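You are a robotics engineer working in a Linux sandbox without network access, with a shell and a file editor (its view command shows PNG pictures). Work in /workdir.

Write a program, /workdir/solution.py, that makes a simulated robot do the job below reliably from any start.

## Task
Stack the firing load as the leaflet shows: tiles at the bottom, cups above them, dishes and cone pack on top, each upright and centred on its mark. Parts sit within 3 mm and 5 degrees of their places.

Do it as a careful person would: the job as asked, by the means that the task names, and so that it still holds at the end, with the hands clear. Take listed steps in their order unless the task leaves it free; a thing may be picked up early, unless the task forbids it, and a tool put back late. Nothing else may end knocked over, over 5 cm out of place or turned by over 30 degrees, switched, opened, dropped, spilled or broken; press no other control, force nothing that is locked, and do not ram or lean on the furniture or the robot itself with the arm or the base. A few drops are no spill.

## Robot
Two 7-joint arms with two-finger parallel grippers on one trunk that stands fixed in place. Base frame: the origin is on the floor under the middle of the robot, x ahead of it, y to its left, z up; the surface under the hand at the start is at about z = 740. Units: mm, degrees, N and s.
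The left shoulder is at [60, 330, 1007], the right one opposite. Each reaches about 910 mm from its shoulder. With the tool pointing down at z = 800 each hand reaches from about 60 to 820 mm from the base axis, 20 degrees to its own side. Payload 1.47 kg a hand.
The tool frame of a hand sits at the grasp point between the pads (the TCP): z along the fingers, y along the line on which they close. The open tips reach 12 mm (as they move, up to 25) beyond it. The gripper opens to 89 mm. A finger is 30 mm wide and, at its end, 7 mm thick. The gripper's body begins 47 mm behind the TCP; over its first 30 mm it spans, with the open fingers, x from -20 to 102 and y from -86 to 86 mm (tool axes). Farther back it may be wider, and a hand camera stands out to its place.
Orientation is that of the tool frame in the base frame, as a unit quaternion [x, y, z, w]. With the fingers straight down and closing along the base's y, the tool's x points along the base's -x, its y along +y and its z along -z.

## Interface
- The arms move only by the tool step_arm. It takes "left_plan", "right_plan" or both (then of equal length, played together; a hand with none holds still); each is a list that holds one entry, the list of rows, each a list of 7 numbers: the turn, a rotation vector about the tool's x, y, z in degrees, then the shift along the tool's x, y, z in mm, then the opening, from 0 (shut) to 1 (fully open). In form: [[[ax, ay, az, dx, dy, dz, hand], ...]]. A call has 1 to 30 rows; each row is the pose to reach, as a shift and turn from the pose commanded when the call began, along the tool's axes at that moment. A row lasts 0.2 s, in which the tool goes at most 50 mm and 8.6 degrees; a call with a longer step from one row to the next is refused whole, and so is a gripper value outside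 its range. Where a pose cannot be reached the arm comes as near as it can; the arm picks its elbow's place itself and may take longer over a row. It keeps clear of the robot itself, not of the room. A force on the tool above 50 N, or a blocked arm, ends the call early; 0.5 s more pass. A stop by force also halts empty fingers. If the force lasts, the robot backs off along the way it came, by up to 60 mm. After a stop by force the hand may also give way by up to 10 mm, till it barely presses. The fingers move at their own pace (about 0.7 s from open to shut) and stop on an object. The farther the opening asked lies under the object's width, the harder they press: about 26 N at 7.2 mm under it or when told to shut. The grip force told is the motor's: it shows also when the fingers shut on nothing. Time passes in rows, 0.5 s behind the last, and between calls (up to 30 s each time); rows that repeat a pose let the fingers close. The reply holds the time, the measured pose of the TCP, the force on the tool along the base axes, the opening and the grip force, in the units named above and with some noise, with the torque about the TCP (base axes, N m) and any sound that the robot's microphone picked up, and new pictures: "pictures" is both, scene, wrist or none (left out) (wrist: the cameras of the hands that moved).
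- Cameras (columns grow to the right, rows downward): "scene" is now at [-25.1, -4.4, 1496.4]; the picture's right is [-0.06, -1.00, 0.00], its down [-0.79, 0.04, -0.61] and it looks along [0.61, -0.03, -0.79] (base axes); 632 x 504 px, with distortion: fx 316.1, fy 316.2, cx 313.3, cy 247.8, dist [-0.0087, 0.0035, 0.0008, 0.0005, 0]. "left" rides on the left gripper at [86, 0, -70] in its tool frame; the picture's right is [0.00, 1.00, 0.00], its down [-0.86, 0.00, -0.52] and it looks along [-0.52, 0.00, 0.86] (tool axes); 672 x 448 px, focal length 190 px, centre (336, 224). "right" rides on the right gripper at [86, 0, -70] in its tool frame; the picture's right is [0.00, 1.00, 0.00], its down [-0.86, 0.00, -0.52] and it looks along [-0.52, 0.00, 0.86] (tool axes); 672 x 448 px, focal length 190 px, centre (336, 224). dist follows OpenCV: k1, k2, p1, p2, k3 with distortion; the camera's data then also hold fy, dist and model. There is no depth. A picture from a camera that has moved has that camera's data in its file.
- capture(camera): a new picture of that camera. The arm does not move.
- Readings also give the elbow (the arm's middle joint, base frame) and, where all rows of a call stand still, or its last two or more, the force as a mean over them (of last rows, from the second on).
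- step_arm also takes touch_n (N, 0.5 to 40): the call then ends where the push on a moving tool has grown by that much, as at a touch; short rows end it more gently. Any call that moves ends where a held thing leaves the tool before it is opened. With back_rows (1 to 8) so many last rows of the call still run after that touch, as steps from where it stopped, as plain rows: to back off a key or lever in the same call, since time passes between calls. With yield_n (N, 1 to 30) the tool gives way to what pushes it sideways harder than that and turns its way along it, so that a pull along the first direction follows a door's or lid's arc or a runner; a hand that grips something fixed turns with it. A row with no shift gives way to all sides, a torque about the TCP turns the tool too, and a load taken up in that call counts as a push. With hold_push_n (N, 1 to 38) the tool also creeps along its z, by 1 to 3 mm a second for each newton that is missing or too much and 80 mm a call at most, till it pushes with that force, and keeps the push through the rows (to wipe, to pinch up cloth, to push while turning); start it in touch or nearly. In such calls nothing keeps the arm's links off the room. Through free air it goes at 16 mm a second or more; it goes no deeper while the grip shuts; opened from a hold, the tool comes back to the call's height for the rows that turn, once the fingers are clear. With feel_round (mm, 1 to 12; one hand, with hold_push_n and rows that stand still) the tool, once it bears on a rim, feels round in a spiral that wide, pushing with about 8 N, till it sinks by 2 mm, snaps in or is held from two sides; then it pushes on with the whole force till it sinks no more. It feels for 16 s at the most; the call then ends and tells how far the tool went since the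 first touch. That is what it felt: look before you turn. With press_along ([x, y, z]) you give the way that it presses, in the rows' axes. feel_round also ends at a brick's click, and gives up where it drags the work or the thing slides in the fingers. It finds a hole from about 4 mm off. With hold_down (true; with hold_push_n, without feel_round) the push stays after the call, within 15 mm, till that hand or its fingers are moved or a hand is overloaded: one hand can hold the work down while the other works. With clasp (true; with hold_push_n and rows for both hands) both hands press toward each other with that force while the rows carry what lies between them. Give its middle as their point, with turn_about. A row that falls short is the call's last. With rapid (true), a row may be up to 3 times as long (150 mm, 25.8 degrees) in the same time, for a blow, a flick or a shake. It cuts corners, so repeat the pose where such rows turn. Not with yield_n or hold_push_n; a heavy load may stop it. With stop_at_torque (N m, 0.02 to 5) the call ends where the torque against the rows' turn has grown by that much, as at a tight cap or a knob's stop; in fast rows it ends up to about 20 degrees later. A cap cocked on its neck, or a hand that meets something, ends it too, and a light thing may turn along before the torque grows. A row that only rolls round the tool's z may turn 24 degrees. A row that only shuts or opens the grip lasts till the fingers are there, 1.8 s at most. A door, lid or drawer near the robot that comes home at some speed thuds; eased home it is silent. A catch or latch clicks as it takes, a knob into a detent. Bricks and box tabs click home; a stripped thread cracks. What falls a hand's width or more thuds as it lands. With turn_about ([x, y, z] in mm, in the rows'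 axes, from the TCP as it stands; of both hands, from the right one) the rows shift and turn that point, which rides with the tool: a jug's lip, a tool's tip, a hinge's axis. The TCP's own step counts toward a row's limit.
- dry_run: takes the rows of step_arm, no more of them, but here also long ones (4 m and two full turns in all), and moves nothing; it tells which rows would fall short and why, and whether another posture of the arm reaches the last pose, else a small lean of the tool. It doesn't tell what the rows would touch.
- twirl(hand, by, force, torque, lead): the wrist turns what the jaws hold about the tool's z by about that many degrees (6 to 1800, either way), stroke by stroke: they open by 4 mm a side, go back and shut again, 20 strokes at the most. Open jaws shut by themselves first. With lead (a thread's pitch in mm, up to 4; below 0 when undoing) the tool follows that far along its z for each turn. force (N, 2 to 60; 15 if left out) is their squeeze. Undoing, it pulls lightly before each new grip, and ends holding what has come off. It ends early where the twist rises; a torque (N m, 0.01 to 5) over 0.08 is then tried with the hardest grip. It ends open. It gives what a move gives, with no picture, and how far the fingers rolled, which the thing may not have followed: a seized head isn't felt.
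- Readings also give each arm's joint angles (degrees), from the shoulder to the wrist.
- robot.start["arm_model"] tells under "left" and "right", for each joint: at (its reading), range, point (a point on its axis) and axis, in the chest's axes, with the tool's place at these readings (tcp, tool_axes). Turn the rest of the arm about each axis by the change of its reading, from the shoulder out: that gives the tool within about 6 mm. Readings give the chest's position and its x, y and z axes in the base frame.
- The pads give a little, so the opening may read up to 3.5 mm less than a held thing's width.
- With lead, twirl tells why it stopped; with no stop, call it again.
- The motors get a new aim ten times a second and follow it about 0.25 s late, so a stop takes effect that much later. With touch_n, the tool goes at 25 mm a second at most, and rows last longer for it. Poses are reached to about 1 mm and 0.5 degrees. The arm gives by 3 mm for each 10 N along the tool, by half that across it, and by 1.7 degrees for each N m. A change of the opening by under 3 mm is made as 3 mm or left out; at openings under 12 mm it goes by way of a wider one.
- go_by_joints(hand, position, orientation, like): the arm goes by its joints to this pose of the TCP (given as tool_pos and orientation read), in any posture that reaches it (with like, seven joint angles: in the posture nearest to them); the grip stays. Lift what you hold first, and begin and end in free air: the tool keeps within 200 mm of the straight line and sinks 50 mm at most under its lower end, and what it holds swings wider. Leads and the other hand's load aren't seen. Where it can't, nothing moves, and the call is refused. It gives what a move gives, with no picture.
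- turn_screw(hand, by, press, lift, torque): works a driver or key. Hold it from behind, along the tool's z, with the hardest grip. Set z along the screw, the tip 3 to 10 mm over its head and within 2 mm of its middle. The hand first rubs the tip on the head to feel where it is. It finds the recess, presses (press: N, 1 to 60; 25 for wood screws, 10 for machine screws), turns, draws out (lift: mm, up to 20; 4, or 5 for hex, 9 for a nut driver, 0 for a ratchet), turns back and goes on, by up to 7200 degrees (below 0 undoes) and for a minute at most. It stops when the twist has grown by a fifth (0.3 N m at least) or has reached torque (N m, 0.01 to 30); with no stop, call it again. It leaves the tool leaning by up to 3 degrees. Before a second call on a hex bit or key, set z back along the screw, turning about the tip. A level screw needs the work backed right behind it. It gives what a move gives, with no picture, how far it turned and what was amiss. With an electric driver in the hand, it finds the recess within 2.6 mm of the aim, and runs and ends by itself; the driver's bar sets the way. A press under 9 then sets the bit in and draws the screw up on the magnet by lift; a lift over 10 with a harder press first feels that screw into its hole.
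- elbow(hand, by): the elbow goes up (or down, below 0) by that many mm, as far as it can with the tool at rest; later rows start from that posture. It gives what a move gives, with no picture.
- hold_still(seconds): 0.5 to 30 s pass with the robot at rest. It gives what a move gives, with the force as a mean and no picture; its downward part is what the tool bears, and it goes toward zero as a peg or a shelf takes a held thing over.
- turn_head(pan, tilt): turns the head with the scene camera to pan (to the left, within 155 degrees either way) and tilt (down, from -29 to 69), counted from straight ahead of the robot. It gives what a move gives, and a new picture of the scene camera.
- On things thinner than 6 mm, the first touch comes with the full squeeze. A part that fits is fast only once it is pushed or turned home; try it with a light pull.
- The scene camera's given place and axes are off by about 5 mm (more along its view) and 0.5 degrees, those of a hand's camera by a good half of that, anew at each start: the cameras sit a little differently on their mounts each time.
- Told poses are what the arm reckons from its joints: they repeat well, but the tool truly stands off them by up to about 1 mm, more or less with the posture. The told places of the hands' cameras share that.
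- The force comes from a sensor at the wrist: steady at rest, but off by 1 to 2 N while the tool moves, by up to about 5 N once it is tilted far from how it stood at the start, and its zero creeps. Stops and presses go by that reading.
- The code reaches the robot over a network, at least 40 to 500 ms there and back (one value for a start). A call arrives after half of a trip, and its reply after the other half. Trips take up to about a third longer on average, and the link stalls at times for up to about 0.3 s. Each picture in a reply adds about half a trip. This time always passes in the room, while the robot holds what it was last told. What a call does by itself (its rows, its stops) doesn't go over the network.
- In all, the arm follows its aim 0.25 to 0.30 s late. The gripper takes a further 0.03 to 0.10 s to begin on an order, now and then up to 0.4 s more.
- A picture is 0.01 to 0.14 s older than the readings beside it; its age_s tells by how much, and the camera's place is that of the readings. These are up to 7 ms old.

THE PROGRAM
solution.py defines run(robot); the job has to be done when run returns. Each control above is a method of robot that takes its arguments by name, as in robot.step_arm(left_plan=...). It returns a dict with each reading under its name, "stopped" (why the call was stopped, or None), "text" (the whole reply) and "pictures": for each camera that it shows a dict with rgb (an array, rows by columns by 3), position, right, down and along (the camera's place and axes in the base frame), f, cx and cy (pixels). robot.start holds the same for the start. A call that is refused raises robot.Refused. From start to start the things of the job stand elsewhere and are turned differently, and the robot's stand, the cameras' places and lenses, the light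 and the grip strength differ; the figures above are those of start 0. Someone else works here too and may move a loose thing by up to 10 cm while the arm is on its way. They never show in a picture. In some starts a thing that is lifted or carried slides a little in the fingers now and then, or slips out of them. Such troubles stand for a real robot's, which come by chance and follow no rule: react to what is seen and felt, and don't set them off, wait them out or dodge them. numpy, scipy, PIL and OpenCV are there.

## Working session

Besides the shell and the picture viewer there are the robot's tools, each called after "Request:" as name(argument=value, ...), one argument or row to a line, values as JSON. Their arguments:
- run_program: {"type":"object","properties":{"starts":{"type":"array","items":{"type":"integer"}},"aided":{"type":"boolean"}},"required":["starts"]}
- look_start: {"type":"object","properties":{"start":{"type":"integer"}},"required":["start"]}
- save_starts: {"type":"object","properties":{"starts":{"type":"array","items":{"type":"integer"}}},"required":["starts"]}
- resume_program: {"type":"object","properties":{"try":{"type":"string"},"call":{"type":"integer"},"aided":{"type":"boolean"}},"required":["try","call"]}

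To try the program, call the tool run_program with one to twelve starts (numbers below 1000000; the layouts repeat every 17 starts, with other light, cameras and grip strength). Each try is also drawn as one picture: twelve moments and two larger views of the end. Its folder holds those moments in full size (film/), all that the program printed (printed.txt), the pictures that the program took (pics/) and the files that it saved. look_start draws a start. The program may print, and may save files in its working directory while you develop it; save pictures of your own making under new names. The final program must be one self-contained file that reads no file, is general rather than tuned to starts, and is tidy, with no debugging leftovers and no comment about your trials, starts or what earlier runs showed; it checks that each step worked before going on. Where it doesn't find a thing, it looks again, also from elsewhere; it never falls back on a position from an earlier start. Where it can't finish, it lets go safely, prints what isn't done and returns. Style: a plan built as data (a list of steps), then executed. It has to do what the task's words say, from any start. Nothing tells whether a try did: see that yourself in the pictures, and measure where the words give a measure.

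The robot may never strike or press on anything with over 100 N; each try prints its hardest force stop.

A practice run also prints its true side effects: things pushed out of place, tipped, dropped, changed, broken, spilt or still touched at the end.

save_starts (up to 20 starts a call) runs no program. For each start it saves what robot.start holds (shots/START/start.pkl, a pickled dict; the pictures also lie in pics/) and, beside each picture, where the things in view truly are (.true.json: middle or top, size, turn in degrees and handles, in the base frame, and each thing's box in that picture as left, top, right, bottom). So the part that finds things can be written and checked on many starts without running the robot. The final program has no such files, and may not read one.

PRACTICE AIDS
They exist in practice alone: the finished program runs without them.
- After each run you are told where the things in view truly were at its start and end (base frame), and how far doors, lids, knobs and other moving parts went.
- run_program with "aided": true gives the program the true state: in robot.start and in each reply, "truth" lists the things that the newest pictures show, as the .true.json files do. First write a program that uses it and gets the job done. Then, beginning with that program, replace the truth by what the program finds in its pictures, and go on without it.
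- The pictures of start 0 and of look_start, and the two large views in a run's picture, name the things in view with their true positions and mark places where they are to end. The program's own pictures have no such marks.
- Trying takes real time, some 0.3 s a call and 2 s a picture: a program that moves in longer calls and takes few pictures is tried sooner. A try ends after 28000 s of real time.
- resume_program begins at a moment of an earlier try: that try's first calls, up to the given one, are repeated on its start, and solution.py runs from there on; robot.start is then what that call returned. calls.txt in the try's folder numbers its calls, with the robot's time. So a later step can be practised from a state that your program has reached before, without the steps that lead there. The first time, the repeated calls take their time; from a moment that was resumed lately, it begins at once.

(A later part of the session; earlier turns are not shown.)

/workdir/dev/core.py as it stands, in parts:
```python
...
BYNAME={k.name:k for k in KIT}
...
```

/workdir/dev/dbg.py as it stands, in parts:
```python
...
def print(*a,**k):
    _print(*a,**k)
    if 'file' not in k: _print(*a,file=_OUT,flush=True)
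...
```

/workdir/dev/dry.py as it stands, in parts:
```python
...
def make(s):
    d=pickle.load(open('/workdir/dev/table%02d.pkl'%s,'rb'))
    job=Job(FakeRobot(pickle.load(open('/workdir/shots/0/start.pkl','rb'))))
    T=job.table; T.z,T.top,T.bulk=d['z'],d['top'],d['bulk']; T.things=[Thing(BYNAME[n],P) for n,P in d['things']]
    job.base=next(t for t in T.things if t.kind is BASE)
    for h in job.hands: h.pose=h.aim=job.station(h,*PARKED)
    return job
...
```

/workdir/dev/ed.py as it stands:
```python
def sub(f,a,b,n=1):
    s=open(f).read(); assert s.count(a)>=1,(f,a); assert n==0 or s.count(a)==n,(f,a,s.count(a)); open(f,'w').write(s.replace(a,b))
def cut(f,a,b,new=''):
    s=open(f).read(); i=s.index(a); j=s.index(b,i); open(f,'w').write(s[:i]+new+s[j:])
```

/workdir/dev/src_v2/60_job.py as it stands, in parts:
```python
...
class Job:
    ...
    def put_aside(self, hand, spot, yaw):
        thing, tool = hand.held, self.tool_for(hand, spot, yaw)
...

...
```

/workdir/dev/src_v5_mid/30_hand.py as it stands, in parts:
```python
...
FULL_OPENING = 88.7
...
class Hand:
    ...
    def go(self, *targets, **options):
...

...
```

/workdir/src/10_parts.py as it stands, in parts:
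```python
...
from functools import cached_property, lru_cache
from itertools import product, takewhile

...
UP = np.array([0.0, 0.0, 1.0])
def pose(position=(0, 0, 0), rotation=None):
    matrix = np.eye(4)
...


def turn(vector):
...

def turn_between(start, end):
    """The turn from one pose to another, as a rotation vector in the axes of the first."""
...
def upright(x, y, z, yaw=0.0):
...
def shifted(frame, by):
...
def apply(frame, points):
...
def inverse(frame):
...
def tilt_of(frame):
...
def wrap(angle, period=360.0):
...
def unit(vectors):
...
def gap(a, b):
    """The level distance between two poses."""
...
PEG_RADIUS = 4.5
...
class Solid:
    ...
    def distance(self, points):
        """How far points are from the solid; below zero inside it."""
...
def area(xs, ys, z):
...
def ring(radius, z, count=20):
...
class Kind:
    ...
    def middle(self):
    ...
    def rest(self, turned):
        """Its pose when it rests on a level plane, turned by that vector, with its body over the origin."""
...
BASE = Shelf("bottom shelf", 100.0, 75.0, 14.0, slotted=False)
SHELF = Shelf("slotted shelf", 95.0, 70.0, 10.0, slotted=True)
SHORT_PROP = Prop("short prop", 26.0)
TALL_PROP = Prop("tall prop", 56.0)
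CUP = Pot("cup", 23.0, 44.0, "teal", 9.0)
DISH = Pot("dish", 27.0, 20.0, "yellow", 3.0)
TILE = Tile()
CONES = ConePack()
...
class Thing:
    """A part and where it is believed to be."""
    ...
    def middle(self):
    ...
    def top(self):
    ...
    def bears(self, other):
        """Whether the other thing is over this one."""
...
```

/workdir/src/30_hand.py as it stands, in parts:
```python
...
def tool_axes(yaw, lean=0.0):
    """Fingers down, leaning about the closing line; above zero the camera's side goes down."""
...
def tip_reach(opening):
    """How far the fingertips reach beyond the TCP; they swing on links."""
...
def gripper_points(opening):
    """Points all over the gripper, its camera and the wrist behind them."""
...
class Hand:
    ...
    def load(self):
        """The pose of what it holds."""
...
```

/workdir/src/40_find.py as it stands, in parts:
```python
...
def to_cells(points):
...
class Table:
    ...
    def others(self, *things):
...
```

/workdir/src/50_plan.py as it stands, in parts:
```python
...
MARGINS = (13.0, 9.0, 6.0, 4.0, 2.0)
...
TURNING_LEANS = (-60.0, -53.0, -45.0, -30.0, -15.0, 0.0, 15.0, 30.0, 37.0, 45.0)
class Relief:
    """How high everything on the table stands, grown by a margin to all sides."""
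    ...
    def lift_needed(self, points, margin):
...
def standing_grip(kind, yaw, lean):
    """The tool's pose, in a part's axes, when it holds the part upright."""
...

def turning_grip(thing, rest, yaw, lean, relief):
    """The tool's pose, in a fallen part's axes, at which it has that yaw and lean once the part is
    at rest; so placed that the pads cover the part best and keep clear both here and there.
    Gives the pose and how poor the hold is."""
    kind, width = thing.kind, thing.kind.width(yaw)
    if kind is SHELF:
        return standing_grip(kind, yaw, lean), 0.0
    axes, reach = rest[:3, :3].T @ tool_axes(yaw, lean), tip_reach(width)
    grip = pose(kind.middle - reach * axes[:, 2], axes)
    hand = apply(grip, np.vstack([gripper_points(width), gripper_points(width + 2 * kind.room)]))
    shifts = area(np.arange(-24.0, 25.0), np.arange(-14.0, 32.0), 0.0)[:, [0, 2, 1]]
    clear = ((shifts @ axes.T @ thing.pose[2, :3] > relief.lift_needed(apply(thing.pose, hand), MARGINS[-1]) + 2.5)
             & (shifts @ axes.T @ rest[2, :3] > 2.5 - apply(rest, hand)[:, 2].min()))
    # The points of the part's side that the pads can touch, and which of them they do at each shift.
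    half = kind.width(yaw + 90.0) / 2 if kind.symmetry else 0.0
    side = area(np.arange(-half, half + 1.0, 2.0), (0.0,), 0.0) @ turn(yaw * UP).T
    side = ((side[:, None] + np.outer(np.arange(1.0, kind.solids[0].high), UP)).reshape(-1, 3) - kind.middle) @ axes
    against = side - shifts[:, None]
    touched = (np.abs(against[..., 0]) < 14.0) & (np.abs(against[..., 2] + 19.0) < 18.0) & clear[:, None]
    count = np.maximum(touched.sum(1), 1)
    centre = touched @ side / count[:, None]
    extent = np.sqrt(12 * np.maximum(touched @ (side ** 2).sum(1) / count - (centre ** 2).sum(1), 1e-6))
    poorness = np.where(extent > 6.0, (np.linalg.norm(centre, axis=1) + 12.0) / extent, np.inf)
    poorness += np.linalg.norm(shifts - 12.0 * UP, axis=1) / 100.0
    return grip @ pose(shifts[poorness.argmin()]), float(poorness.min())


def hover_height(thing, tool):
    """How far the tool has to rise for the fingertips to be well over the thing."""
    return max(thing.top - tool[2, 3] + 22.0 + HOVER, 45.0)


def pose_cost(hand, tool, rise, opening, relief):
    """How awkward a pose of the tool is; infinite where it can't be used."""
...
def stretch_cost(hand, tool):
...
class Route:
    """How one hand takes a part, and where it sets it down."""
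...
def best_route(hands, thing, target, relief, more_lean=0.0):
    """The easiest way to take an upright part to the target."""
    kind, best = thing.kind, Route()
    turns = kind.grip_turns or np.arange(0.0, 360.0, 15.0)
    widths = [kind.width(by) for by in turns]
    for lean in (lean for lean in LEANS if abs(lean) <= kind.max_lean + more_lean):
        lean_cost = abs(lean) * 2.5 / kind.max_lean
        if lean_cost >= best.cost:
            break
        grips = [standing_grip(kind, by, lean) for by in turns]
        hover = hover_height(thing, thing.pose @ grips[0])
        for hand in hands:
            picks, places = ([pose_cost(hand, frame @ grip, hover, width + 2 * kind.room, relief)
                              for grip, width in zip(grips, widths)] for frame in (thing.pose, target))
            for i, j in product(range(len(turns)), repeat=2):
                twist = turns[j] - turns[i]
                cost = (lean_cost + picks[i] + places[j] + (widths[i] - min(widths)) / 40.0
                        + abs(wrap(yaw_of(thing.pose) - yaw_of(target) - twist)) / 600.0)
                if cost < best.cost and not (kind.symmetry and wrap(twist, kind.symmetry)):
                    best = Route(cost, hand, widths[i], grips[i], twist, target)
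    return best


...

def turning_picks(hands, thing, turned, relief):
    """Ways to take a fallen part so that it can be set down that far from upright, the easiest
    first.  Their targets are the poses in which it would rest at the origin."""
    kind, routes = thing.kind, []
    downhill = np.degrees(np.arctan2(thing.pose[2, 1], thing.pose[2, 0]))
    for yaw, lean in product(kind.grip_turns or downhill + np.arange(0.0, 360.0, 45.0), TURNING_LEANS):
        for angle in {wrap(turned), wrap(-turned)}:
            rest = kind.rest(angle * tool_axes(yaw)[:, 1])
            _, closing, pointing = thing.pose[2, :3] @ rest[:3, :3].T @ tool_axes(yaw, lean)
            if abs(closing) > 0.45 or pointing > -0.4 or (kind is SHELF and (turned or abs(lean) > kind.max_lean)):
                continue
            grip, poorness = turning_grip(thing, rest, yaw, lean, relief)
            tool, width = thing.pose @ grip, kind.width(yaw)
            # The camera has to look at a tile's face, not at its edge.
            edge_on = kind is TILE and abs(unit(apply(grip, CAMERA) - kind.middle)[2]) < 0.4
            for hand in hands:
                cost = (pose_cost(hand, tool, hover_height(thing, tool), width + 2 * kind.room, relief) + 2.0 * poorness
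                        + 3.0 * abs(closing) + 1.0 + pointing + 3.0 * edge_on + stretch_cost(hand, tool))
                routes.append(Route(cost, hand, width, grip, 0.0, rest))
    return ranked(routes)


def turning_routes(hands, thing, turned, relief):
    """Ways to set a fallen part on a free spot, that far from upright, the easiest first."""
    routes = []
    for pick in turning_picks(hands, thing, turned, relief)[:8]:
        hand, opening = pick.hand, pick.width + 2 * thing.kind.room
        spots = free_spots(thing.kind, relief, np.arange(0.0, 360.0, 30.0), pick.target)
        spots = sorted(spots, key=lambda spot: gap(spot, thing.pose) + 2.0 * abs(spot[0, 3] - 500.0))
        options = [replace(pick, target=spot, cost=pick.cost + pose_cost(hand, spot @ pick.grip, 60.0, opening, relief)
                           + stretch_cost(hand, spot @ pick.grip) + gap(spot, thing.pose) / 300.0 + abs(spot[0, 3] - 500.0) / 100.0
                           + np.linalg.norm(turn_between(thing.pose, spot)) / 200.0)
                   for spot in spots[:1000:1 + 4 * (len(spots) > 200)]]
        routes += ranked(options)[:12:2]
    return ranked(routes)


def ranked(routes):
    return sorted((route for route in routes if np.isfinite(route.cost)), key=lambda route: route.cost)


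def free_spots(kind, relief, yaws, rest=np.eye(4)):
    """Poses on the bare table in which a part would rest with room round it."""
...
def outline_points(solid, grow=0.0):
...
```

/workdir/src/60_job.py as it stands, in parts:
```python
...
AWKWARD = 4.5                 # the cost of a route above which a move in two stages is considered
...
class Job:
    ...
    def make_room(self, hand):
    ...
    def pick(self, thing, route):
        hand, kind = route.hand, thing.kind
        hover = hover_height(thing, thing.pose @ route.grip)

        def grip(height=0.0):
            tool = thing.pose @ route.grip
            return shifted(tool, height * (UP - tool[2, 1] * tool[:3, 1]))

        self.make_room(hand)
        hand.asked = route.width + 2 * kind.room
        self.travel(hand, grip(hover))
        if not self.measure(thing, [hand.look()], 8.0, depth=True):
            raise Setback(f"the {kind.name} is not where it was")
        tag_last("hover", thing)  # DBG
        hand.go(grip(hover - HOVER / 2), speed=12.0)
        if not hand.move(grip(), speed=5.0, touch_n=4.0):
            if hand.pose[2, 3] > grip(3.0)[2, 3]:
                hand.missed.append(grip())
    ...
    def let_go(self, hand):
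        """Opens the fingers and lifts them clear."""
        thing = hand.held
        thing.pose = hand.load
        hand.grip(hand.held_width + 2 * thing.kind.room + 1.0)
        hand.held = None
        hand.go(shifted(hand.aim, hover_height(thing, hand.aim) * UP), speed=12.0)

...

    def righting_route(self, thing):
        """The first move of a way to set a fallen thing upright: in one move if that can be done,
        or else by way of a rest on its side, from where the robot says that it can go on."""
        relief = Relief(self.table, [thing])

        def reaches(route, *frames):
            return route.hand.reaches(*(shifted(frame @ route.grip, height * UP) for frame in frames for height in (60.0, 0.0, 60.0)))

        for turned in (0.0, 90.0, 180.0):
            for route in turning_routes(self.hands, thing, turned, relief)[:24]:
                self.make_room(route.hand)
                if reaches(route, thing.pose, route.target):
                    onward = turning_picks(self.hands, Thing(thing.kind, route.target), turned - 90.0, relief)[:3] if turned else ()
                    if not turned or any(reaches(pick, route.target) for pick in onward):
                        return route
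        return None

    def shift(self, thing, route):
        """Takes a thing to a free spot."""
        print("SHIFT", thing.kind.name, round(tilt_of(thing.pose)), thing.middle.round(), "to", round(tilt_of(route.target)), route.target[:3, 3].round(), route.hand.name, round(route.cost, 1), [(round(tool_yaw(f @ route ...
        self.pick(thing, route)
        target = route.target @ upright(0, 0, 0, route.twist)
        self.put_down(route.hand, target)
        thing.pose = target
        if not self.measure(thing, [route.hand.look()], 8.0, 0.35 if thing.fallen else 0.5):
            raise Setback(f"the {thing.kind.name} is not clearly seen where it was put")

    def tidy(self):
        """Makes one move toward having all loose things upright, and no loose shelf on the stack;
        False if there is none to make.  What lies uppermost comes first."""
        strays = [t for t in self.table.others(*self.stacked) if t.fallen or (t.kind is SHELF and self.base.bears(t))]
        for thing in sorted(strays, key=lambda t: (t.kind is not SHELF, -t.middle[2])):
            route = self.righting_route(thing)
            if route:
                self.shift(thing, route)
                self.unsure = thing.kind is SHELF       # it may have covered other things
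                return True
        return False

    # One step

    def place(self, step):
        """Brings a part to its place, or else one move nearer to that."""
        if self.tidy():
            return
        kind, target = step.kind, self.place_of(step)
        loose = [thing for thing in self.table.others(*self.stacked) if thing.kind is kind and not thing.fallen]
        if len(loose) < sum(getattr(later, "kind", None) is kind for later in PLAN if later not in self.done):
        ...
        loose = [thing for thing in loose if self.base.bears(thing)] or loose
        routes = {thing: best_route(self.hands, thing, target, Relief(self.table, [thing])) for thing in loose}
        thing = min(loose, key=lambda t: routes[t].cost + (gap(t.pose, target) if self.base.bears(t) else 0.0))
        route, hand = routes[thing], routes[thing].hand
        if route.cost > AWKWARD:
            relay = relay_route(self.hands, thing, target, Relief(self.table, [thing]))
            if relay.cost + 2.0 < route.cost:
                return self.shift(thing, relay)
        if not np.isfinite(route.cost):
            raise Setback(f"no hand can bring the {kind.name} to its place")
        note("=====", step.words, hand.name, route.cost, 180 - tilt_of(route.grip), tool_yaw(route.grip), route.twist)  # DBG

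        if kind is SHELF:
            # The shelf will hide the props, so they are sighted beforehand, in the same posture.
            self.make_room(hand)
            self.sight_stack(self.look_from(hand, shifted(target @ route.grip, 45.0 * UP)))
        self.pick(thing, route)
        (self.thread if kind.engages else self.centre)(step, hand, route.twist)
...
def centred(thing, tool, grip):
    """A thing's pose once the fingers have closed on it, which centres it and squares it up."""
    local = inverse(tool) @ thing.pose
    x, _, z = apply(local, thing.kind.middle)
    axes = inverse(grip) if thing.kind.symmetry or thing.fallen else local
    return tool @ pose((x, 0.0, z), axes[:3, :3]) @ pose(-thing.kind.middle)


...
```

```bash
cd /workdir; cat > dev/dryfall.py <<'EOF'
import sys; sys.path.insert(0,'/workdir/dev')
from dry import *
import dry,io,contextlib
def dist(a,b):
    pa=apply(a.pose,outline_points(a.kind.solids[0])); l=apply(inverse(b.pose),pa); l[:,2]=1
    return b.kind.solids[0].distance(l).min()
def tidy_all(job):
    t0=time.process_time()
    try:
        for i in range(25):
            if not job.tidy(): break
    except Setback as e: print('  SETBACK',e)
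    print('  left:',[(t.kind.name,t.middle.round(),round(tilt_of(t.pose))) for t in job.table.things if t.fallen],'%.0fs'%(time.process_time()-t0),flush=True)
if sys.argv[1]=='case':
    from stray import CASES
    for i in map(int,sys.argv[2:]):
        job=make(int(CASES[i][0].split('start')[1])%17); d=pickle.load(open('/workdir/dev/case%02d.pkl'%i,'rb')); T=job.table
        T.z=d['z']; T.top,T.bulk=d['sur']; T.things=[Thing(BYNAME[n],P) for n,P in d['things']]; job.base=next(t for t in T.things if t.kind is BASE)
        print('== case',i); tidy_all(job)
else:
  seed,N=int(sys.argv[1]),int(sys.argv[2])
  for k in range(N):
    rng=np.random.default_rng(seed*1000+k); s=int(rng.integers(1,17)); job=make(s)
    kind=[SHORT_PROP,TALL_PROP,CUP,DISH,TILE,CONES][k%6]
    t=[t for t in job.table.things if t.kind is kind][0]
    v={TILE:[(180,0,0),(90,0,0)],CONES:[(90,0,0),(0,90,0),(100,0,0)],CUP:[(90,0,0),(180,0,0)],DISH:[(180,0,0),(90,0,0)]}.get(kind,[(90,0,0)]); v=v[rng.integers(len(v))]
    for _ in range(500):
        n=Thing(kind,upright(rng.uniform(380,680),rng.uniform(-400,400),job.table.z,rng.uniform(0,360))@kind.rest(v))
        c=np.round(to_cells(apply(n.pose,outline_points(kind.solids[0],8)))).astype(int)
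        if job.table.top[c[:,1],c[:,0]].all() and all(dist(n,o)>3 for o in job.table.others(t)): t.pose=n.pose; break
    print('==',k,'layout',s,kind.name,v,'gap',round(min(dist(t,o) for o in job.table.others(t)))); tidy_all(job)
EOF
export OMP_NUM_THREADS=1; timeout 500 python3 dev/dryfall.py 1 18; cat /tmp/s0.txt
```

```text
== 0 layout 4 short prop (90, 0, 0) gap 15
SHIFT short prop 90 [561. -23. 752.] to 0 [ 520. -320.  740.] right 8.0 [(163, 30), (-150, -60)]
  left: [] 0s
== 1 layout 15 tall prop (90, 0, 0) gap 21
SHIFT tall prop 90 [456.  -8. 752.] to 90 [492. 200. 752.] left 2.4 [(-14, 15), (0, 15)]
SHIFT tall prop 90 [520. 200. 752.] to 0 [480. 320. 740.] left 3.3 [(180, 30), (150, -60)]
  left: [] 2s
== 2 layout 10 cup (90, 0, 0) gap 17
SHIFT cup 90 [ 480. -383.  763.] to 0 [ 400. -400.  740.] right 5.6 [(-63, -45), (-30, 45)]
  left: [] 0s
== 3 layout 5 dish (180, 0, 0) gap 13
SHIFT dish 180 [ 445. -287.  751.] to 180 [ 400. -400.  761.] right 13.2 [(-150, 0), (-135, 0)]
SHIFT dish 180 [ 400. -400.  751.] to 90 [ 450. -397.  768.] right 4.2 [(-45, -60), (-165, 30)]
SHIFT dish 90 [ 440. -400.  768.] to 0 [ 400. -400.  741.] right 5.0 [(-165, -53), (165, 37)]
  left: [] 2s
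== 4 layout 12 tile (180, 0, 0) gap 52
SHIFT tile 180 [ 419. -289.  744.] to 90 [ 436. -278.  763.] right 5.6 [(-43, -60), (-30, 30)]
SHIFT tile 90 [ 440. -280.  763.] to 0 [ 440. -280.  740.] right 5.5 [(150, 30), (180, -60)]
  left: [] 2s
== 5 layout 7 cone pack (90, 0, 0) gap 21
SHIFT cone pack 90 [630. 381. 749.] to 90 [515. 323. 749.] left 5.7 [(148, 15), (150, 15)]
SHIFT cone pack 90 [520. 320. 749.] to 0 [480. 320. 740.] left 13.3 [(150, 30), (180, -60)]
  left: [] 1s
== 6 layout 9 short prop (90, 0, 0) gap 8
SHIFT short prop 90 [ 620. -132.  752.] to 90 [451.  46. 752.] right 3.8 [(-124, 0), (30, 0)]
SHIFT short prop 90 [440.  40. 752.] to 0 [520. 200. 740.] left 6.9 [(30, 30), (60, -60)]
  left: [] 2s
== 7 layout 1 tall prop (90, 0, 0) gap 18
SHIFT tall prop 90 [625. 114. 752.] to 90 [494. 224. 752.] left 3.5 [(161, 0), (60, 0)]
SHIFT tall prop 90 [480. 200. 752.] to 0 [480. 240. 741.] right 6.9 [(-120, -45), (30, 45)]
  left: [] 2s
== 8 layout 6 cup (90, 0, 0) gap 13
SHIFT cup 90 [ 449. -363.  762.] to 0 [ 480. -400.  740.] right 2.6 [(-144, 30), (60, -60)]
  left: [] 1s
== 9 layout 12 dish (180, 0, 0) gap 15
SHIFT dish 180 [ 478. -360.  750.] to 90 [ 471. -395.  767.] right 4.0 [(-79, -53), (-30, 37)]
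SHIFT dish 90 [ 480. -400.  767.] to 0 [ 440. -400.  740.] right 3.8 [(150, 30), (180, -60)]
  left: [] 2s
== 10 layout 12 tile (180, 0, 0) gap 16
SHIFT tile 180 [458. 299. 744.] to 90 [396.  38. 763.] left 9.1 [(14, -53), (30, 37)]
SHIFT tile 90 [400.  40. 763.] to 0 [ 440. -360.  740.] left 11.2 [(-150, 30), (120, -60)]
  left: [] 2s
== 11 layout 5 cone pack (90, 0, 0) gap 28
SHIFT cone pack 90 [ 455. -277.  750.] to 0 [ 480. -280.  741.] right 8.4 [(-87, 30), (-60, -60)]
  left: [] 0s
== 12 layout 12 short prop (90, 0, 0) gap 10
SHIFT short prop 90 [528. 132. 752.] to 0 [480. 120. 740.] left 6.9 [(118, -53), (-90, 37)]
  left: [] 1s
== 13 layout 3 tall prop (90, 0, 0) gap 10
  left: [('tall prop', array([551., 211., 752.]), 90)] 0s
== 14 layout 10 cup (90, 0, 0) gap 16
SHIFT cup 90 [511. 398. 763.] to 0 [ 560. -360.  740.] left 9.7 [(-164, 45), (120, -45)]
  left: [] 1s
== 15 layout 10 dish (180, 0, 0) gap 21
SHIFT dish 180 [ 389. -283.  750.] to 90 [ 435. -409.  767.] right 4.3 [(-53, 30), (-120, -60)]
SHIFT dish 90 [ 440. -400.  767.] to 0 [ 400. -400.  740.] right 4.0 [(-120, 30), (-90, -60)]
  left: [] 2s
== 16 layout 11 tile (180, 0, 0) gap 23
SHIFT tile 180 [665. 220. 745.] to 90 [478. 204. 763.] left 10.9 [(21, 30), (120, -60)]
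SHIFT tile 90 [480. 200. 763.] to 0 [480. 200. 740.] left 4.9 [(120, 30), (120, -60)]
  left: [] 2s
== 17 layout 16 cone pack (100, 0, 0) gap 49
SHIFT cone pack 100 [401. -67. 751.] to 90 [446. -40. 750.] right 3.0 [(-50, 10), (0, 0)]
SHIFT cone pack 90 [440. -40. 750.] to 0 [400. -80. 741.] left 8.1 [(0, 30), (60, -60)]
  left: [] 2s
```

```bash
cd /workdir; cat > /tmp/e3.py <<'EOF'
import sys; sys.path.insert(0,'/workdir/dev')
from ed import *
f='src/50_plan.py'
cut(f,'def turning_grip(','def hover_height','''def turning_grip(thing, rest, axes, relief):
    """The tool's pose with these axes, in a fallen part's, so placed that the pads cover the part
    best and keep clear, both where it lies and where it is to rest.  Gives the pose, the width
    that is gripped, and how poor the hold is."""
    kind, yaw = thing.kind, np.degrees(np.arctan2(-axes[0, 1], axes[1, 1]))
    if abs(axes[2, 1]) > 0.5:
        width, middle, side = kind.height, kind.height / 2 * UP, ring(PEG_RADIUS, 0.0)
    else:
        width, middle, half = kind.width(yaw), kind.middle, kind.width(yaw + 90.0) / 2 * bool(kind.symmetry)
        side = area(np.arange(-half, half + 1.0, 2.0), np.arange(1.0 - middle[2], middle[2]), 0.0)[:, [0, 2, 1]] @ turn(yaw * UP).T
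    grip, side = pose(middle - tip_reach(width) * axes[:, 2], axes), side @ axes
    hand = apply(grip, np.vstack([gripper_points(width), gripper_points(opened(kind, width))]))
    shifts = area(np.arange(-24.0, 25.0), np.arange(-14.0, 32.0), 0.0)[:, [0, 2, 1]]
    clear = shifts @ axes.T @ rest[2, :3] > 2.5 - apply(rest, hand)[:, 2].min()
    for aside in np.arange(-24.0, 25.0, 7.0) + 3.0:
        lift = relief.lift_needed(apply(thing.pose, hand + aside * axes[:, 0]), MARGINS[-2])
        clear &= (np.abs(shifts[:, 0] - aside) > 3) | ((shifts - (aside, 0, 0)) @ axes.T @ thing.pose[2, :3] > lift + 2.5)
    against = side - shifts[:, None]
    touched = (np.abs(against[..., 0]) < 14.0) & (np.abs(against[..., 2] + 19.0) < 18.0) & clear[:, None]
    count = np.maximum(touched.sum(1), 1)
    centre = touched @ side / count[:, None]
    extent = np.sqrt(12 * np.maximum(touched @ (side ** 2).sum(1) / count - (centre ** 2).sum(1), 1e-6))
    poorness = np.where(extent > 8.0, (np.linalg.norm(centre, axis=1) + 12.0) / extent, np.inf)
    poorness += np.linalg.norm(shifts - 12.0 * UP, axis=1) / 100.0
    return grip @ pose(shifts[poorness.argmin()]), width, float(poorness.min())


def opened(kind, width):
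    """The opening with which the fingers go round a part."""
    return min(width + 2 * kind.room, FULL_OPENING)


''')
cut(f,'def turning_picks(','def ranked','''def turning_picks(hands, thing, turned, relief):
    """Ways to take a fallen part so that it can be set down that far from upright, the easiest
    first.  Their targets are the poses in which it would rest at the origin.  The hand turns it
    about the closing line; a prop that is to stay on its side may also be taken by its ends."""
    kind, routes = thing.kind, []
    yaws = kind.grip_turns or np.degrees(np.arctan2(thing.pose[2, 1], thing.pose[2, 0])) + np.arange(0.0, 360.0, 45.0)
    crossings = (0.0, 90.0) if isinstance(kind, Prop) and turned == 90.0 else (0.0,)
    for yaw, angle, crossing, lean in product(yaws, {wrap(turned), wrap(-turned)}, crossings, TURNING_LEANS):
        rest = kind.rest(angle * tool_axes(yaw)[:, 1])
        axes = rest[:3, :3].T @ tool_axes(yaw + crossing, lean)
        _, closing, pointing = thing.pose[2, :3] @ axes
        if abs(closing) > 0.45 or pointing > -0.4 or (kind is SHELF and (turned or abs(lean) > kind.max_lean)):
            continue
        grip, width, poorness = ((standing_grip(kind, yaw, lean), kind.width(yaw), 0.0) if kind is SHELF
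                                 else turning_grip(thing, rest, axes, relief))
        tool = thing.pose @ grip
        # The camera has to look at a tile's face, not at its edge.
        edge_on = kind is TILE and abs(unit(apply(grip, CAMERA) - kind.middle)[2]) < 0.4
        for hand in hands:
            cost = (pose_cost(hand, tool, hover_height(thing, tool), opened(kind, width), relief) + stretch_cost(hand, tool)
                    + poorness + 3.0 * abs(closing) + 1.0 + pointing + 3.0 * edge_on)
            routes.append(Route(cost, hand, width, grip, 0.0, rest))
    return ranked(routes)


def turning_routes(hands, thing, turned, relief):
    """Ways to set a fallen part on a free spot, that far from upright, the easiest first."""
    routes = []
    for pick in turning_picks(hands, thing, turned, relief)[:8]:
        hand, options = pick.hand, []
        spots = free_spots(thing.kind, relief, np.arange(0.0, 360.0, 30.0), pick.target)
        spots = sorted((spot for spot in spots if hand.side * spot[1, 3] > -170.0), key=lambda spot: gap(spot, thing.pose))
        for spot in spots[::1 + 4 * (len(spots) > 300)]:
            tool = spot @ pick.grip
            cost = (pose_cost(hand, tool, 60.0, opened(thing.kind, pick.width), relief) + stretch_cost(hand, tool)
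                    + gap(spot, thing.pose) / 300.0 + abs(spot[0, 3] - 500.0) / 100.0
                    + np.linalg.norm(turn_between(thing.pose, spot)) / 200.0)
            options.append(replace(pick, cost=pick.cost + cost, target=spot))
        routes += ranked(options)[:18:3]
    return ranked(routes)


''')
sub(f,"pose_cost(hand, frame @ grip, hover, width + 2 * kind.room, relief)","pose_cost(hand, frame @ grip, hover, opened(kind, width), relief)")
f='src/60_job.py'
sub(f,"hand.asked = route.width + 2 * kind.room","hand.asked = opened(kind, route.width)")
sub(f,"hand.grip(hand.held_width + 2 * thing.kind.room + 1.0)","hand.grip(opened(thing.kind, hand.held_width + 1.0))")
sub(f,"return tool @ pose((x, 0.0, z), axes[:3, :3]) @ pose(-thing.kind.middle)","return tool @ pose((x, apply(inverse(grip), thing.kind.middle)[1], z), axes[:3, :3]) @ pose(-thing.kind.middle)")
cut(f,"    def righting_route(self","    def shift(self",'''    def righting_route(self, thing):
        """The first move of the easiest way to set a thing upright on a free spot, at once or by
        way of a rest on its side, of those ways that the robot says it can go."""
        relief, best = Relief(self.table, [thing]), Route()

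        def reached(route, *frames):
            self.make_room(route.hand)
            return route.hand.reaches(*(shifted(frame @ route.grip, height * UP) for frame in frames for height in (60.0, 0.0, 60.0)))

        for turned in (0.0, 90.0, 180.0) if thing.fallen else (0.0,):
            routes = turning_routes(self.hands, thing, turned, relief) if best.cost > AWKWARD + turned / 30.0 else []
            for route in islice((route for route in routes[:30] if reached(route, thing.pose, route.target)), 8):
                if turned:
                    picks = turning_picks(self.hands, Thing(thing.kind, route.target), turned - 90.0, relief)[:3]
                    route.cost += turned / 45.0 + next((pick.cost for pick in picks if reached(pick, route.target)), np.inf)
                best = min(best, route, key=lambda route: route.cost)
                if best.cost < route.cost + 0.01 < AWKWARD + turned / 12.0 or not turned:
                    break
        return best

''')
cut(f,"    def tidy(self","    # One step",'''    def put_aside(self, thing):
        """Makes one move toward having a thing upright on a free spot; False if none can be made."""
        route = self.righting_route(thing)
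        if route.hand:
            self.shift(thing, route)
            self.unsure = thing.kind is SHELF       # it may have covered other things
        return bool(route.hand)

    def unblock(self, thing):
        """Puts aside a loose neighbour that keeps the fingers from a thing; False if there is none."""
        for other in self.table.others(thing, *self.stacked):
            if other.kind.solids[0].distance(apply(inverse(other.pose), thing.middle)) < 70.0:
                relief = Relief(self.table, [thing, other])
                if any(turning_picks(self.hands, thing, turned, relief) for turned in (0.0, 90.0, 180.0)) and self.put_aside(other):
                    return True
        return False

    def tidy(self):
        """Makes one move toward having all loose things upright, and no loose shelf on the stack;
        False if there is none to make.  What lies uppermost comes first."""
        strays = [t for t in self.table.others(*self.stacked) if t.fallen or (t.kind is SHELF and self.base.bears(t))]
        strays.sort(key=lambda t: (t.kind is not SHELF, -t.middle[2]))
        return any(map(self.put_aside, strays)) or any(map(self.unblock, strays))

''')
sub(f,'''        if not np.isfinite(route.cost):
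            raise''','''        if not route.hand:
            if self.unblock(thing):
                return
            raise''')
sub('src/10_parts.py','import product, takewhile','import islice, product, takewhile')
EOF
python3 /tmp/e3.py; export OMP_NUM_THREADS=1; timeout 500 python3 dev/dryfall.py 1 24; cat /tmp/s0.txt
```

```text
== 0 layout 4 short prop (90, 0, 0) gap 15
SHIFT short prop 90 [561. -23. 752.] to 0 [520. -80. 740.] right 5.8 [(163, 30), (-60, -60)]
  left: [] 0s
== 1 layout 15 tall prop (90, 0, 0) gap 21
SHIFT tall prop 90 [456.  -8. 752.] to 90 [492. 200. 752.] left 5.1 [(-14, 15), (0, 15)]
SHIFT tall prop 90 [520. 200. 752.] to 0 [520. 200. 740.] left 2.2 [(180, 30), (120, -60)]
  left: [] 1s
== 2 layout 10 cup (90, 0, 0) gap 17
SHIFT cup 90 [ 480. -383.  763.] to 0 [ 400. -400.  740.] right 3.9 [(-63, -45), (-30, 45)]
  left: [] 0s
== 3 layout 5 dish (180, 0, 0) gap 13
SHIFT dish 180 [ 445. -287.  751.] to 180 [ 400. -400.  761.] right 10.7 [(-105, 0), (-90, 0)]
SHIFT dish 180 [ 400. -400.  751.] to 90 [ 449. -395.  767.] right 6.6 [(-90, -60), (-150, 30)]
SHIFT dish 90 [ 440. -400.  767.] to 0 [ 400. -400.  741.] right 3.7 [(-150, -60), (150, 30)]
  left: [] 2s
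== 4 layout 12 tile (180, 0, 0) gap 52
SHIFT tile 180 [ 419. -289.  744.] to 90 [ 444. -282.  763.] right 8.1 [(-133, -60), (150, 30)]
SHIFT tile 90 [ 440. -280.  763.] to 0 [ 440. -280.  740.] right 3.3 [(-30, 30), (-90, -60)]
  left: [] 1s
== 5 layout 7 cone pack (90, 0, 0) gap 21
SHIFT slotted shelf 0 [648. 261. 745.] to 0 [500. 300. 740.] left 1.0 [(169, 0), (180, 0)]
SHIFT slotted shelf 0 [500. 300. 745.] to 0 [500. 300. 740.] left 0.4 [(180, 0), (180, 0)]
SHIFT slotted shelf 0 [500. 300. 745.] to 0 [500. 300. 740.] left 0.4 [(180, 0), (180, 0)]
SHIFT slotted shelf 0 [500. 300. 745.] to 0 [500. 300. 740.] left 0.4 [(180, 0), (180, 0)]
SHIFT slotted shelf 0 [500. 300. 745.] to 0 [500. 300. 740.] left 0.4 [(180, 0), (180, 0)]
SHIFT slotted shelf 0 [500. 300. 745.] to 0 [500. 300. 740.] left 0.4 [(180, 0), (180, 0)]
SHIFT slotted shelf 0 [500. 300. 745.] to 0 [500. 300. 740.] left 0.4 [(180, 0), (180, 0)]
SHIFT slotted shelf 0 [500. 300. 745.] to 0 [500. 300. 740.] left 0.4 [(180, 0), (180, 0)]
SHIFT slotted shelf 0 [500. 300. 745.] to 0 [500. 300. 740.] left 0.4 [(180, 0), (180, 0)]
SHIFT slotted shelf 0 [500. 300. 745.] to 0 [500. 300. 740.] left 0.4 [(180, 0), (180, 0)]
SHIFT slotted shelf 0 [500. 300. 745.] to 0 [500. 300. 740.] left 0.4 [(180, 0), (180, 0)]
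SHIFT slotted shelf 0 [500. 300. 745.] to 0 [500. 300. 740.] left 0.4 [(180, 0), (180, 0)]
SHIFT slotted shelf 0 [500. 300. 745.] to 0 [500. 300. 740.] left 0.4 [(180, 0), (180, 0)]
SHIFT slotted shelf 0 [500. 300. 745.] to 0 [500. 300. 740.] left 0.4 [(180, 0), (180, 0)]
SHIFT slotted shelf 0 [500. 300. 745.] to 0 [500. 300. 740.] left 0.4 [(180, 0), (180, 0)]
SHIFT slotted shelf 0 [500. 300. 745.] to 0 [500. 300. 740.] left 0.4 [(180, 0), (180, 0)]
SHIFT slotted shelf 0 [500. 300. 745.] to 0 [500. 300. 740.] left 0.4 [(180, 0), (180, 0)]
SHIFT slotted shelf 0 [500. 300. 745.] to 0 [500. 300. 740.] left 0.4 [(180, 0), (180, 0)]
SHIFT slotted shelf 0 [500. 300. 745.] to 0 [500. 300. 740.] left 0.4 [(180, 0), (180, 0)]
SHIFT slotted shelf 0 [500. 300. 745.] to 0 [500. 300. 740.] left 0.4 [(180, 0), (180, 0)]
SHIFT slotted shelf 0 [500. 300. 745.] to 0 [500. 300. 740.] left 0.4 [(180, 0), (180, 0)]
SHIFT slotted shelf 0 [500. 300. 745.] to 0 [500. 300. 740.] left 0.4 [(180, 0), (180, 0)]
SHIFT slotted shelf 0 [500. 300. 745.] to 0 [500. 300. 740.] left 0.4 [(180, 0), (180, 0)]
SHIFT slotted shelf 0 [500. 300. 745.] to 0 [500. 300. 740.] left 0.4 [(180, 0), (180, 0)]
SHIFT slotted shelf 0 [500. 300. 745.] to 0 [500. 300. 740.] left 0.4 [(180, 0), (180, 0)]
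  left: [('cone pack', array([630., 381., 749.]), 90)] 90s
== 6 layout 9 short prop (90, 0, 0) gap 8
SHIFT short prop 90 [ 620. -132.  752.] to 90 [434. -11. 752.] right 8.5 [(-124, 0), (-120, 0)]
SHIFT short prop 90 [440.   0. 752.] to 0 [440.  40. 740.] left 5.3 [(-120, 30), (180, -60)]
  left: [] 1s
== 7 layout 1 tall prop (90, 0, 0) gap 18
SHIFT tall prop 90 [625. 114. 752.] to 90 [494. 136. 752.] left 8.9 [(71, 15), (-150, 15)]
SHIFT tall prop 90 [480. 160. 752.] to 0 [480. 240. 741.] left 5.5 [(120, -45), (30, 45)]
  left: [] 2s
== 8 layout 6 cup (90, 0, 0) gap 13
SHIFT cup 90 [ 449. -363.  762.] to 0 [ 480. -360.  740.] right 2.0 [(-144, 37), (-60, -53)]
  left: [] 0s
== 9 layout 12 dish (180, 0, 0) gap 15
SHIFT dish 180 [ 478. -360.  750.] to 90 [ 471. -395.  767.] right 6.4 [(-79, -53), (-30, 37)]
SHIFT dish 90 [ 480. -400.  767.] to 0 [ 440. -400.  740.] right 2.8 [(150, 30), (180, -60)]
  left: [] 1s
== 10 layout 12 tile (180, 0, 0) gap 16
SHIFT tile 180 [458. 299. 744.] to 90 [482. 164. 763.] left 14.0 [(-166, 30), (60, -60)]
SHIFT tile 90 [480. 160. 763.] to 0 [400. 360. 740.] left 6.5 [(60, 30), (180, -60)]
  left: [] 2s
== 11 layout 5 cone pack (90, 0, 0) gap 28
SHIFT cup 0 [ 385. -307.  763.] to 0 [ 400. -360.  741.] right 1.8 [(-90, 0), (-90, 0)]
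SHIFT cone pack 90 [ 455. -277.  750.] to 180 [ 480. -280.  777.] right 9.1 [(93, 30), (-60, -60)]
SHIFT cone pack 180 [ 480. -280.  771.] to 90 [ 523. -205.  765.] right 7.0 [(-150, 30), (-60, -60)]
SHIFT cone pack 90 [ 520. -200.  765.] to 0 [480. 280. 741.] left 5.7 [(120, -60), (60, 30)]
  left: [] 5s
== 12 layout 12 short prop (90, 0, 0) gap 10
SHIFT short prop 90 [528. 132. 752.] to 0 [480.  40. 740.] left 4.7 [(118, -53), (-120, 37)]
  left: [] 0s
== 13 layout 3 tall prop (90, 0, 0) gap 10
SHIFT tall prop 90 [551. 211. 752.] to 90 [440. 132. 752.] left 5.4 [(18, -15), (0, -15)]
SHIFT tall prop 90 [440. 160. 752.] to 0 [480. 160. 740.] left 2.4 [(90, -53), (30, 37)]
  left: [] 2s
== 14 layout 10 cup (90, 0, 0) gap 16
SHIFT cup 90 [511. 398. 763.] to 90 [461. 389. 763.] left 4.6 [(-164, 0), (-150, 0)]
SHIFT cup 90 [480. 400. 763.] to 90 [461. 389. 763.] left 4.1 [(30, 0), (30, 0)]
SHIFT cup 90 [480. 400. 763.] to 90 [461. 389. 763.] left 4.1 [(30, 0), (30, 0)]
SHIFT cup 90 [480. 400. 763.] to 90 [461. 389. 763.] left 4.1 [(30, 0), (30, 0)]
SHIFT cup 90 [480. 400. 763.] to 90 [461. 389. 763.] left 4.1 [(30, 0), (30, 0)]
SHIFT cup 90 [480. 400. 763.] to 90 [461. 389. 763.] left 4.1 [(30, 0), (30, 0)]
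SHIFT cup 90 [480. 400. 763.] to 90 [461. 389. 763.] left 4.1 [(30, 0), (30, 0)]
SHIFT cup 90 [480. 400. 763.] to 90 [461. 389. 763.] left 4.1 [(30, 0), (30, 0)]
SHIFT cup 90 [480. 400. 763.] to 90 [461. 389. 763.] left 4.1 [(30, 0), (30, 0)]
SHIFT cup 90 [480. 400. 763.] to 90 [461. 389. 763.] left 4.1 [(30, 0), (30, 0)]
SHIFT cup 90 [480. 400. 763.] to 90 [461. 389. 763.] left 4.1 [(30, 0), (30, 0)]
SHIFT cup 90 [480. 400. 763.] to 90 [461. 389. 763.] left 4.1 [(30, 0), (30, 0)]
SHIFT cup 90 [480. 400. 763.] to 90 [461. 389. 763.] left 4.1 [(30, 0), (30, 0)]
SHIFT cup 90 [480. 400. 763.] to 90 [461. 389. 763.] left 4.1 [(30, 0), (30, 0)]
SHIFT cup 90 [480. 400. 763.] to 90 [461. 389. 763.] left 4.1 [(30, 0), (30, 0)]
SHIFT cup 90 [480. 400. 763.] to 90 [461. 389. 763.] left 4.1 [(30, 0), (30, 0)]
SHIFT cup 90 [480. 400. 763.] to 90 [461. 389. 763.] left 4.1 [(30, 0), (30, 0)]
SHIFT cup 90 [480. 400. 763.] to 90 [461. 389. 763.] left 4.1 [(30, 0), (30, 0)]
SHIFT cup 90 [480. 400. 763.] to 90 [461. 389. 763.] left 4.1 [(30, 0), (30, 0)]
SHIFT cup 90 [480. 400. 763.] to 90 [461. 389. 763.] left 4.1 [(30, 0), (30, 0)]
SHIFT cup 90 [480. 400. 763.] to 90 [461. 389. 763.] left 4.1 [(30, 0), (30, 0)]
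SHIFT cup 90 [480. 400. 763.] to 90 [461. 389. 763.] left 4.1 [(30, 0), (30, 0)]
SHIFT cup 90 [480. 400. 763.] to 90 [461. 389. 763.] left 4.1 [(30, 0), (30, 0)]
SHIFT cup 90 [480. 400. 763.] to 90 [461. 389. 763.] left 4.1 [(30, 0), (30, 0)]
SHIFT cup 90 [480. 400. 763.] to 90 [461. 389. 763.] left 4.1 [(30, 0), (30, 0)]
  left: [('cup', array([480., 400., 763.]), 90)] 26s
== 15 layout 10 dish (180, 0, 0) gap 21
SHIFT dish 180 [ 389. -283.  750.] to 90 [ 435. -409.  767.] right 6.4 [(-53, 30), (-120, -60)]
SHIFT dish 90 [ 440. -400.  767.] to 0 [ 400. -400.  740.] right 3.0 [(-120, 30), (-90, -60)]
  left: [] 1s
== 16 layout 11 tile (180, 0, 0) gap 23
SHIFT tile 180 [665. 220. 745.] to 90 [478. 204. 763.] left 12.8 [(21, 30), (120, -60)]
SHIFT tile 90 [480. 200. 763.] to 0 [480. 200. 740.] left 3.0 [(120, 30), (120, -60)]
  left: [] 2s
== 17 layout 16 cone pack (100, 0, 0) gap 49
SHIFT cone pack 100 [401. -67. 751.] to 180 [400. -80. 777.] right 7.6 [(-50, -35), (-30, 45)]
SHIFT cone pack 180 [400. -80. 771.] to 90 [440. -74. 765.] left 8.0 [(60, 30), (90, -60)]
SHIFT cone pack 90 [440. -80. 765.] to 0 [ 440. -160.  741.] right 5.6 [(90, 30), (120, -60)]
  left: [] 4s
== 18 layout 15 short prop (90, 0, 0) gap 35
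SHIFT short prop 90 [516. 297. 752.] to 0 [520. 200. 740.] left 3.4 [(23, 30), (60, -60)]
  left: [] 1s
== 19 layout 6 tall prop (90, 0, 0) gap 10
SHIFT tall prop 90 [444. 164. 752.] to 90 [487. 333. 752.] left 7.1 [(97, -30), (-165, 15)]
SHIFT tall prop 90 [480. 360. 752.] to 0 [480. 400. 740.] left 2.8 [(105, -45), (45, 45)]
  left: [] 1s
== 20 layout 14 cup (180, 0, 0) gap 9
SHIFT cup 180 [543. 162. 762.] to 90 [501. 406. 763.] left 6.2 [(99, -60), (-165, 30)]
SHIFT cup 90 [480. 400. 763.] to 0 [480. 400. 740.] left 2.1 [(-165, -60), (165, 30)]
  left: [] 1s
== 21 layout 3 dish (180, 0, 0) gap 27
SHIFT dish 180 [585. 189. 750.] to 180 [580. 240. 760.] left 8.4 [(174, 0), (165, 0)]
SHIFT dish 180 [580. 240. 750.] to 90 [430. 243. 767.] left 10.1 [(165, 30), (165, -60)]
SHIFT dish 90 [440. 240. 767.] to 0 [460. 240. 740.] left 4.9 [(165, 30), (135, -60)]
  left: [] 4s
== 22 layout 14 tile (180, 0, 0) gap 22
SHIFT tile 180 [ 611. -398.  745.] to 90 [ 524. -398.  763.] right 9.4 [(-165, -60), (-150, 30)]
SHIFT tile 90 [ 520. -400.  763.] to 0 [ 480. -400.  740.] right 4.4 [(30, 30), (-90, -60)]
  left: [] 2s
== 23 layout 5 cone pack (0, 90, 0) gap 21
SHIFT cone pack 90 [ 627. -186.  765.] to 90 [ 515. -203.  765.] right 6.9 [(-148, -30), (-150, -30)]
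SHIFT cone pack 90 [ 520. -200.  765.] to 0 [ 400. -400.  741.] right 5.6 [(-150, 30), (180, -60)]
  left: [] 2s
== 0 ('019_start105', 27) 3+33s missing []
     cone pack     [564.  40. 747.] tilt 9.0 | d 2.1 tilt 0
     dish          [ 588. -265.  763.] tilt 44.8 | d 2.0 tilt 44
     cup           [603. -16. 777.] tilt 90.0 | d 1.4 tilt 87
     tall prop     [514. -30. 752.] tilt 90.0 | d 1.1 tilt 90
== 1 ('019_start105', 62) 3+87s missing ['tall prop']
     slotted shelf [692.  56. 761.] tilt 13.2 | d 0.7 tilt 13
     cup           [ 498. -170.  763.] tilt 90.0 | d 1.3 tilt 87
     cup           [ 424. -100.  763.] tilt 90.0 | d 1.2 tilt 87
     short prop    [622.  77. 752.] tilt 90.0 | d 36.6 tilt 0
    UNFOUND short kiln prop [625.0, -159.0, 775.0] 0
    UNFOUND tall kiln prop [634.0, 97.0, 752.0] 90
    UNFOUND tall kiln prop [5113.0, -13506.0, -59968.0] 26
== 2 ('019_start105', 85) 3+90s missing ['tall prop']
     slotted shelf [691.  56. 762.] tilt 13.2 | d 0.8 tilt 13
     cone pack     [564.  40. 747.] tilt 9.1 | d 2.0 tilt 0
     tile          [ 573. -210.  753.] tilt 18.6 | d 0.8 tilt 19
     cup           [ 498. -170.  763.] tilt 90.0 | d 1.3 tilt 87
     cup           [ 424. -100.  763.] tilt 90.0 | d 1.2 tilt 87
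     short prop    [622.  77. 752.] tilt 90.0 | d 36.5 tilt 0
    UNFOUND short kiln prop [626.0, -156.0, 775.0] 0
    UNFOUND tall kiln prop [634.0, 97.0, 752.0] 90
    UNFOUND tall kiln prop [5113.0, -13506.0, -59968.0] 26
== 3 ('019_start107', 25) 3+40s missing []
     dish          [ 476. -330.  757.] tilt 15.8 | d 0.9 tilt 16
     cup           [ 371. -179.  764.] tilt 90.0 | d 2.3 tilt 87
     tall prop     [541.  70. 753.] tilt 90.0 | d 1.3 tilt 90
== 4 ('019_start107', 58) 3+74s missing []
     slotted shelf [609. 241. 759.] tilt 7.4 | d 2.3 tilt 7
     dish          [ 476. -330.  756.] tilt 15.8 | d 0.9 tilt 16
     cup           [ 371. -178.  764.] tilt 90.0 | d 2.5 tilt 87
     tall prop     [500. 259. 753.] tilt 90.0 | d 0.5 tilt 87
     tall prop     [541.  70. 753.] tilt 90.0 | d 1.4 tilt 90
     short prop    [471. -23. 768.] tilt 0.0 | d 1.6 tilt 0
== 5 ('019_start107', 84) 2+66s missing []
     slotted shelf [609. 241. 759.] tilt 7.3 | d 2.4 tilt 7
     tile          [ 450. -122.  763.] tilt 9.7 | d 1.3 tilt 10
     cup           [ 391. -176.  764.] tilt 90.0 | d 2.4 tilt 87
     tall prop     [500. 259. 753.] tilt 90.0 | d 0.4 tilt 87
     tall prop     [541.  70. 753.] tilt 90.0 | d 1.3 tilt 90
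     short prop    [471. -23. 768.] tilt 0.0 | d 1.6 tilt 0
== 6 ('019_start109', 27) 3+31s missing []
     cup           [ 582. -110.  763.] tilt 90.0 | d 1.5 tilt 87
     tall prop     [479. 135. 752.] tilt 90.0 | d 1.0 tilt 90
== 7 ('019_start109', 59) 3+81s missing []
     cup           [ 582. -110.  763.] tilt 90.0 | d 1.5 tilt 87
     tall prop     [485. 140. 752.] tilt 90.0 | d 1.2 tilt 90
     short prop    [524.   5. 754.] tilt 73.8 | d 1.2 tilt 76
     short prop    [566.  87. 766.] tilt 90.0 | d 1.5 tilt 91
== 8 ('019_start109', 85) 3+82s missing []
     tile          [ 538. -122.  749.] tilt 12.3 | d 1.8 tilt 13
     cup           [ 583. -110.  763.] tilt 90.0 | d 2.3 tilt 87
     tall prop     [485. 140. 752.] tilt 90.0 | d 1.3 tilt 90
     short prop    [524.   5. 754.] tilt 74.4 | d 1.0 tilt 76
     short prop    [566.  88. 766.] tilt 90.0 | d 1.3 tilt 91
== 9 ('019_start110', 24) 3+38s missing []
     dish          [ 471. -346.  750.] tilt 180.0 | d 1.6 tilt 180
     cup           [ 431. -134.  763.] tilt 90.0 | d 1.1 tilt 87
     tall prop     [468.  14. 752.] tilt 90.0 | d 0.2 tilt 90
     short prop    [481. 107. 752.] tilt 90.0 | d 0.6 tilt 91
```

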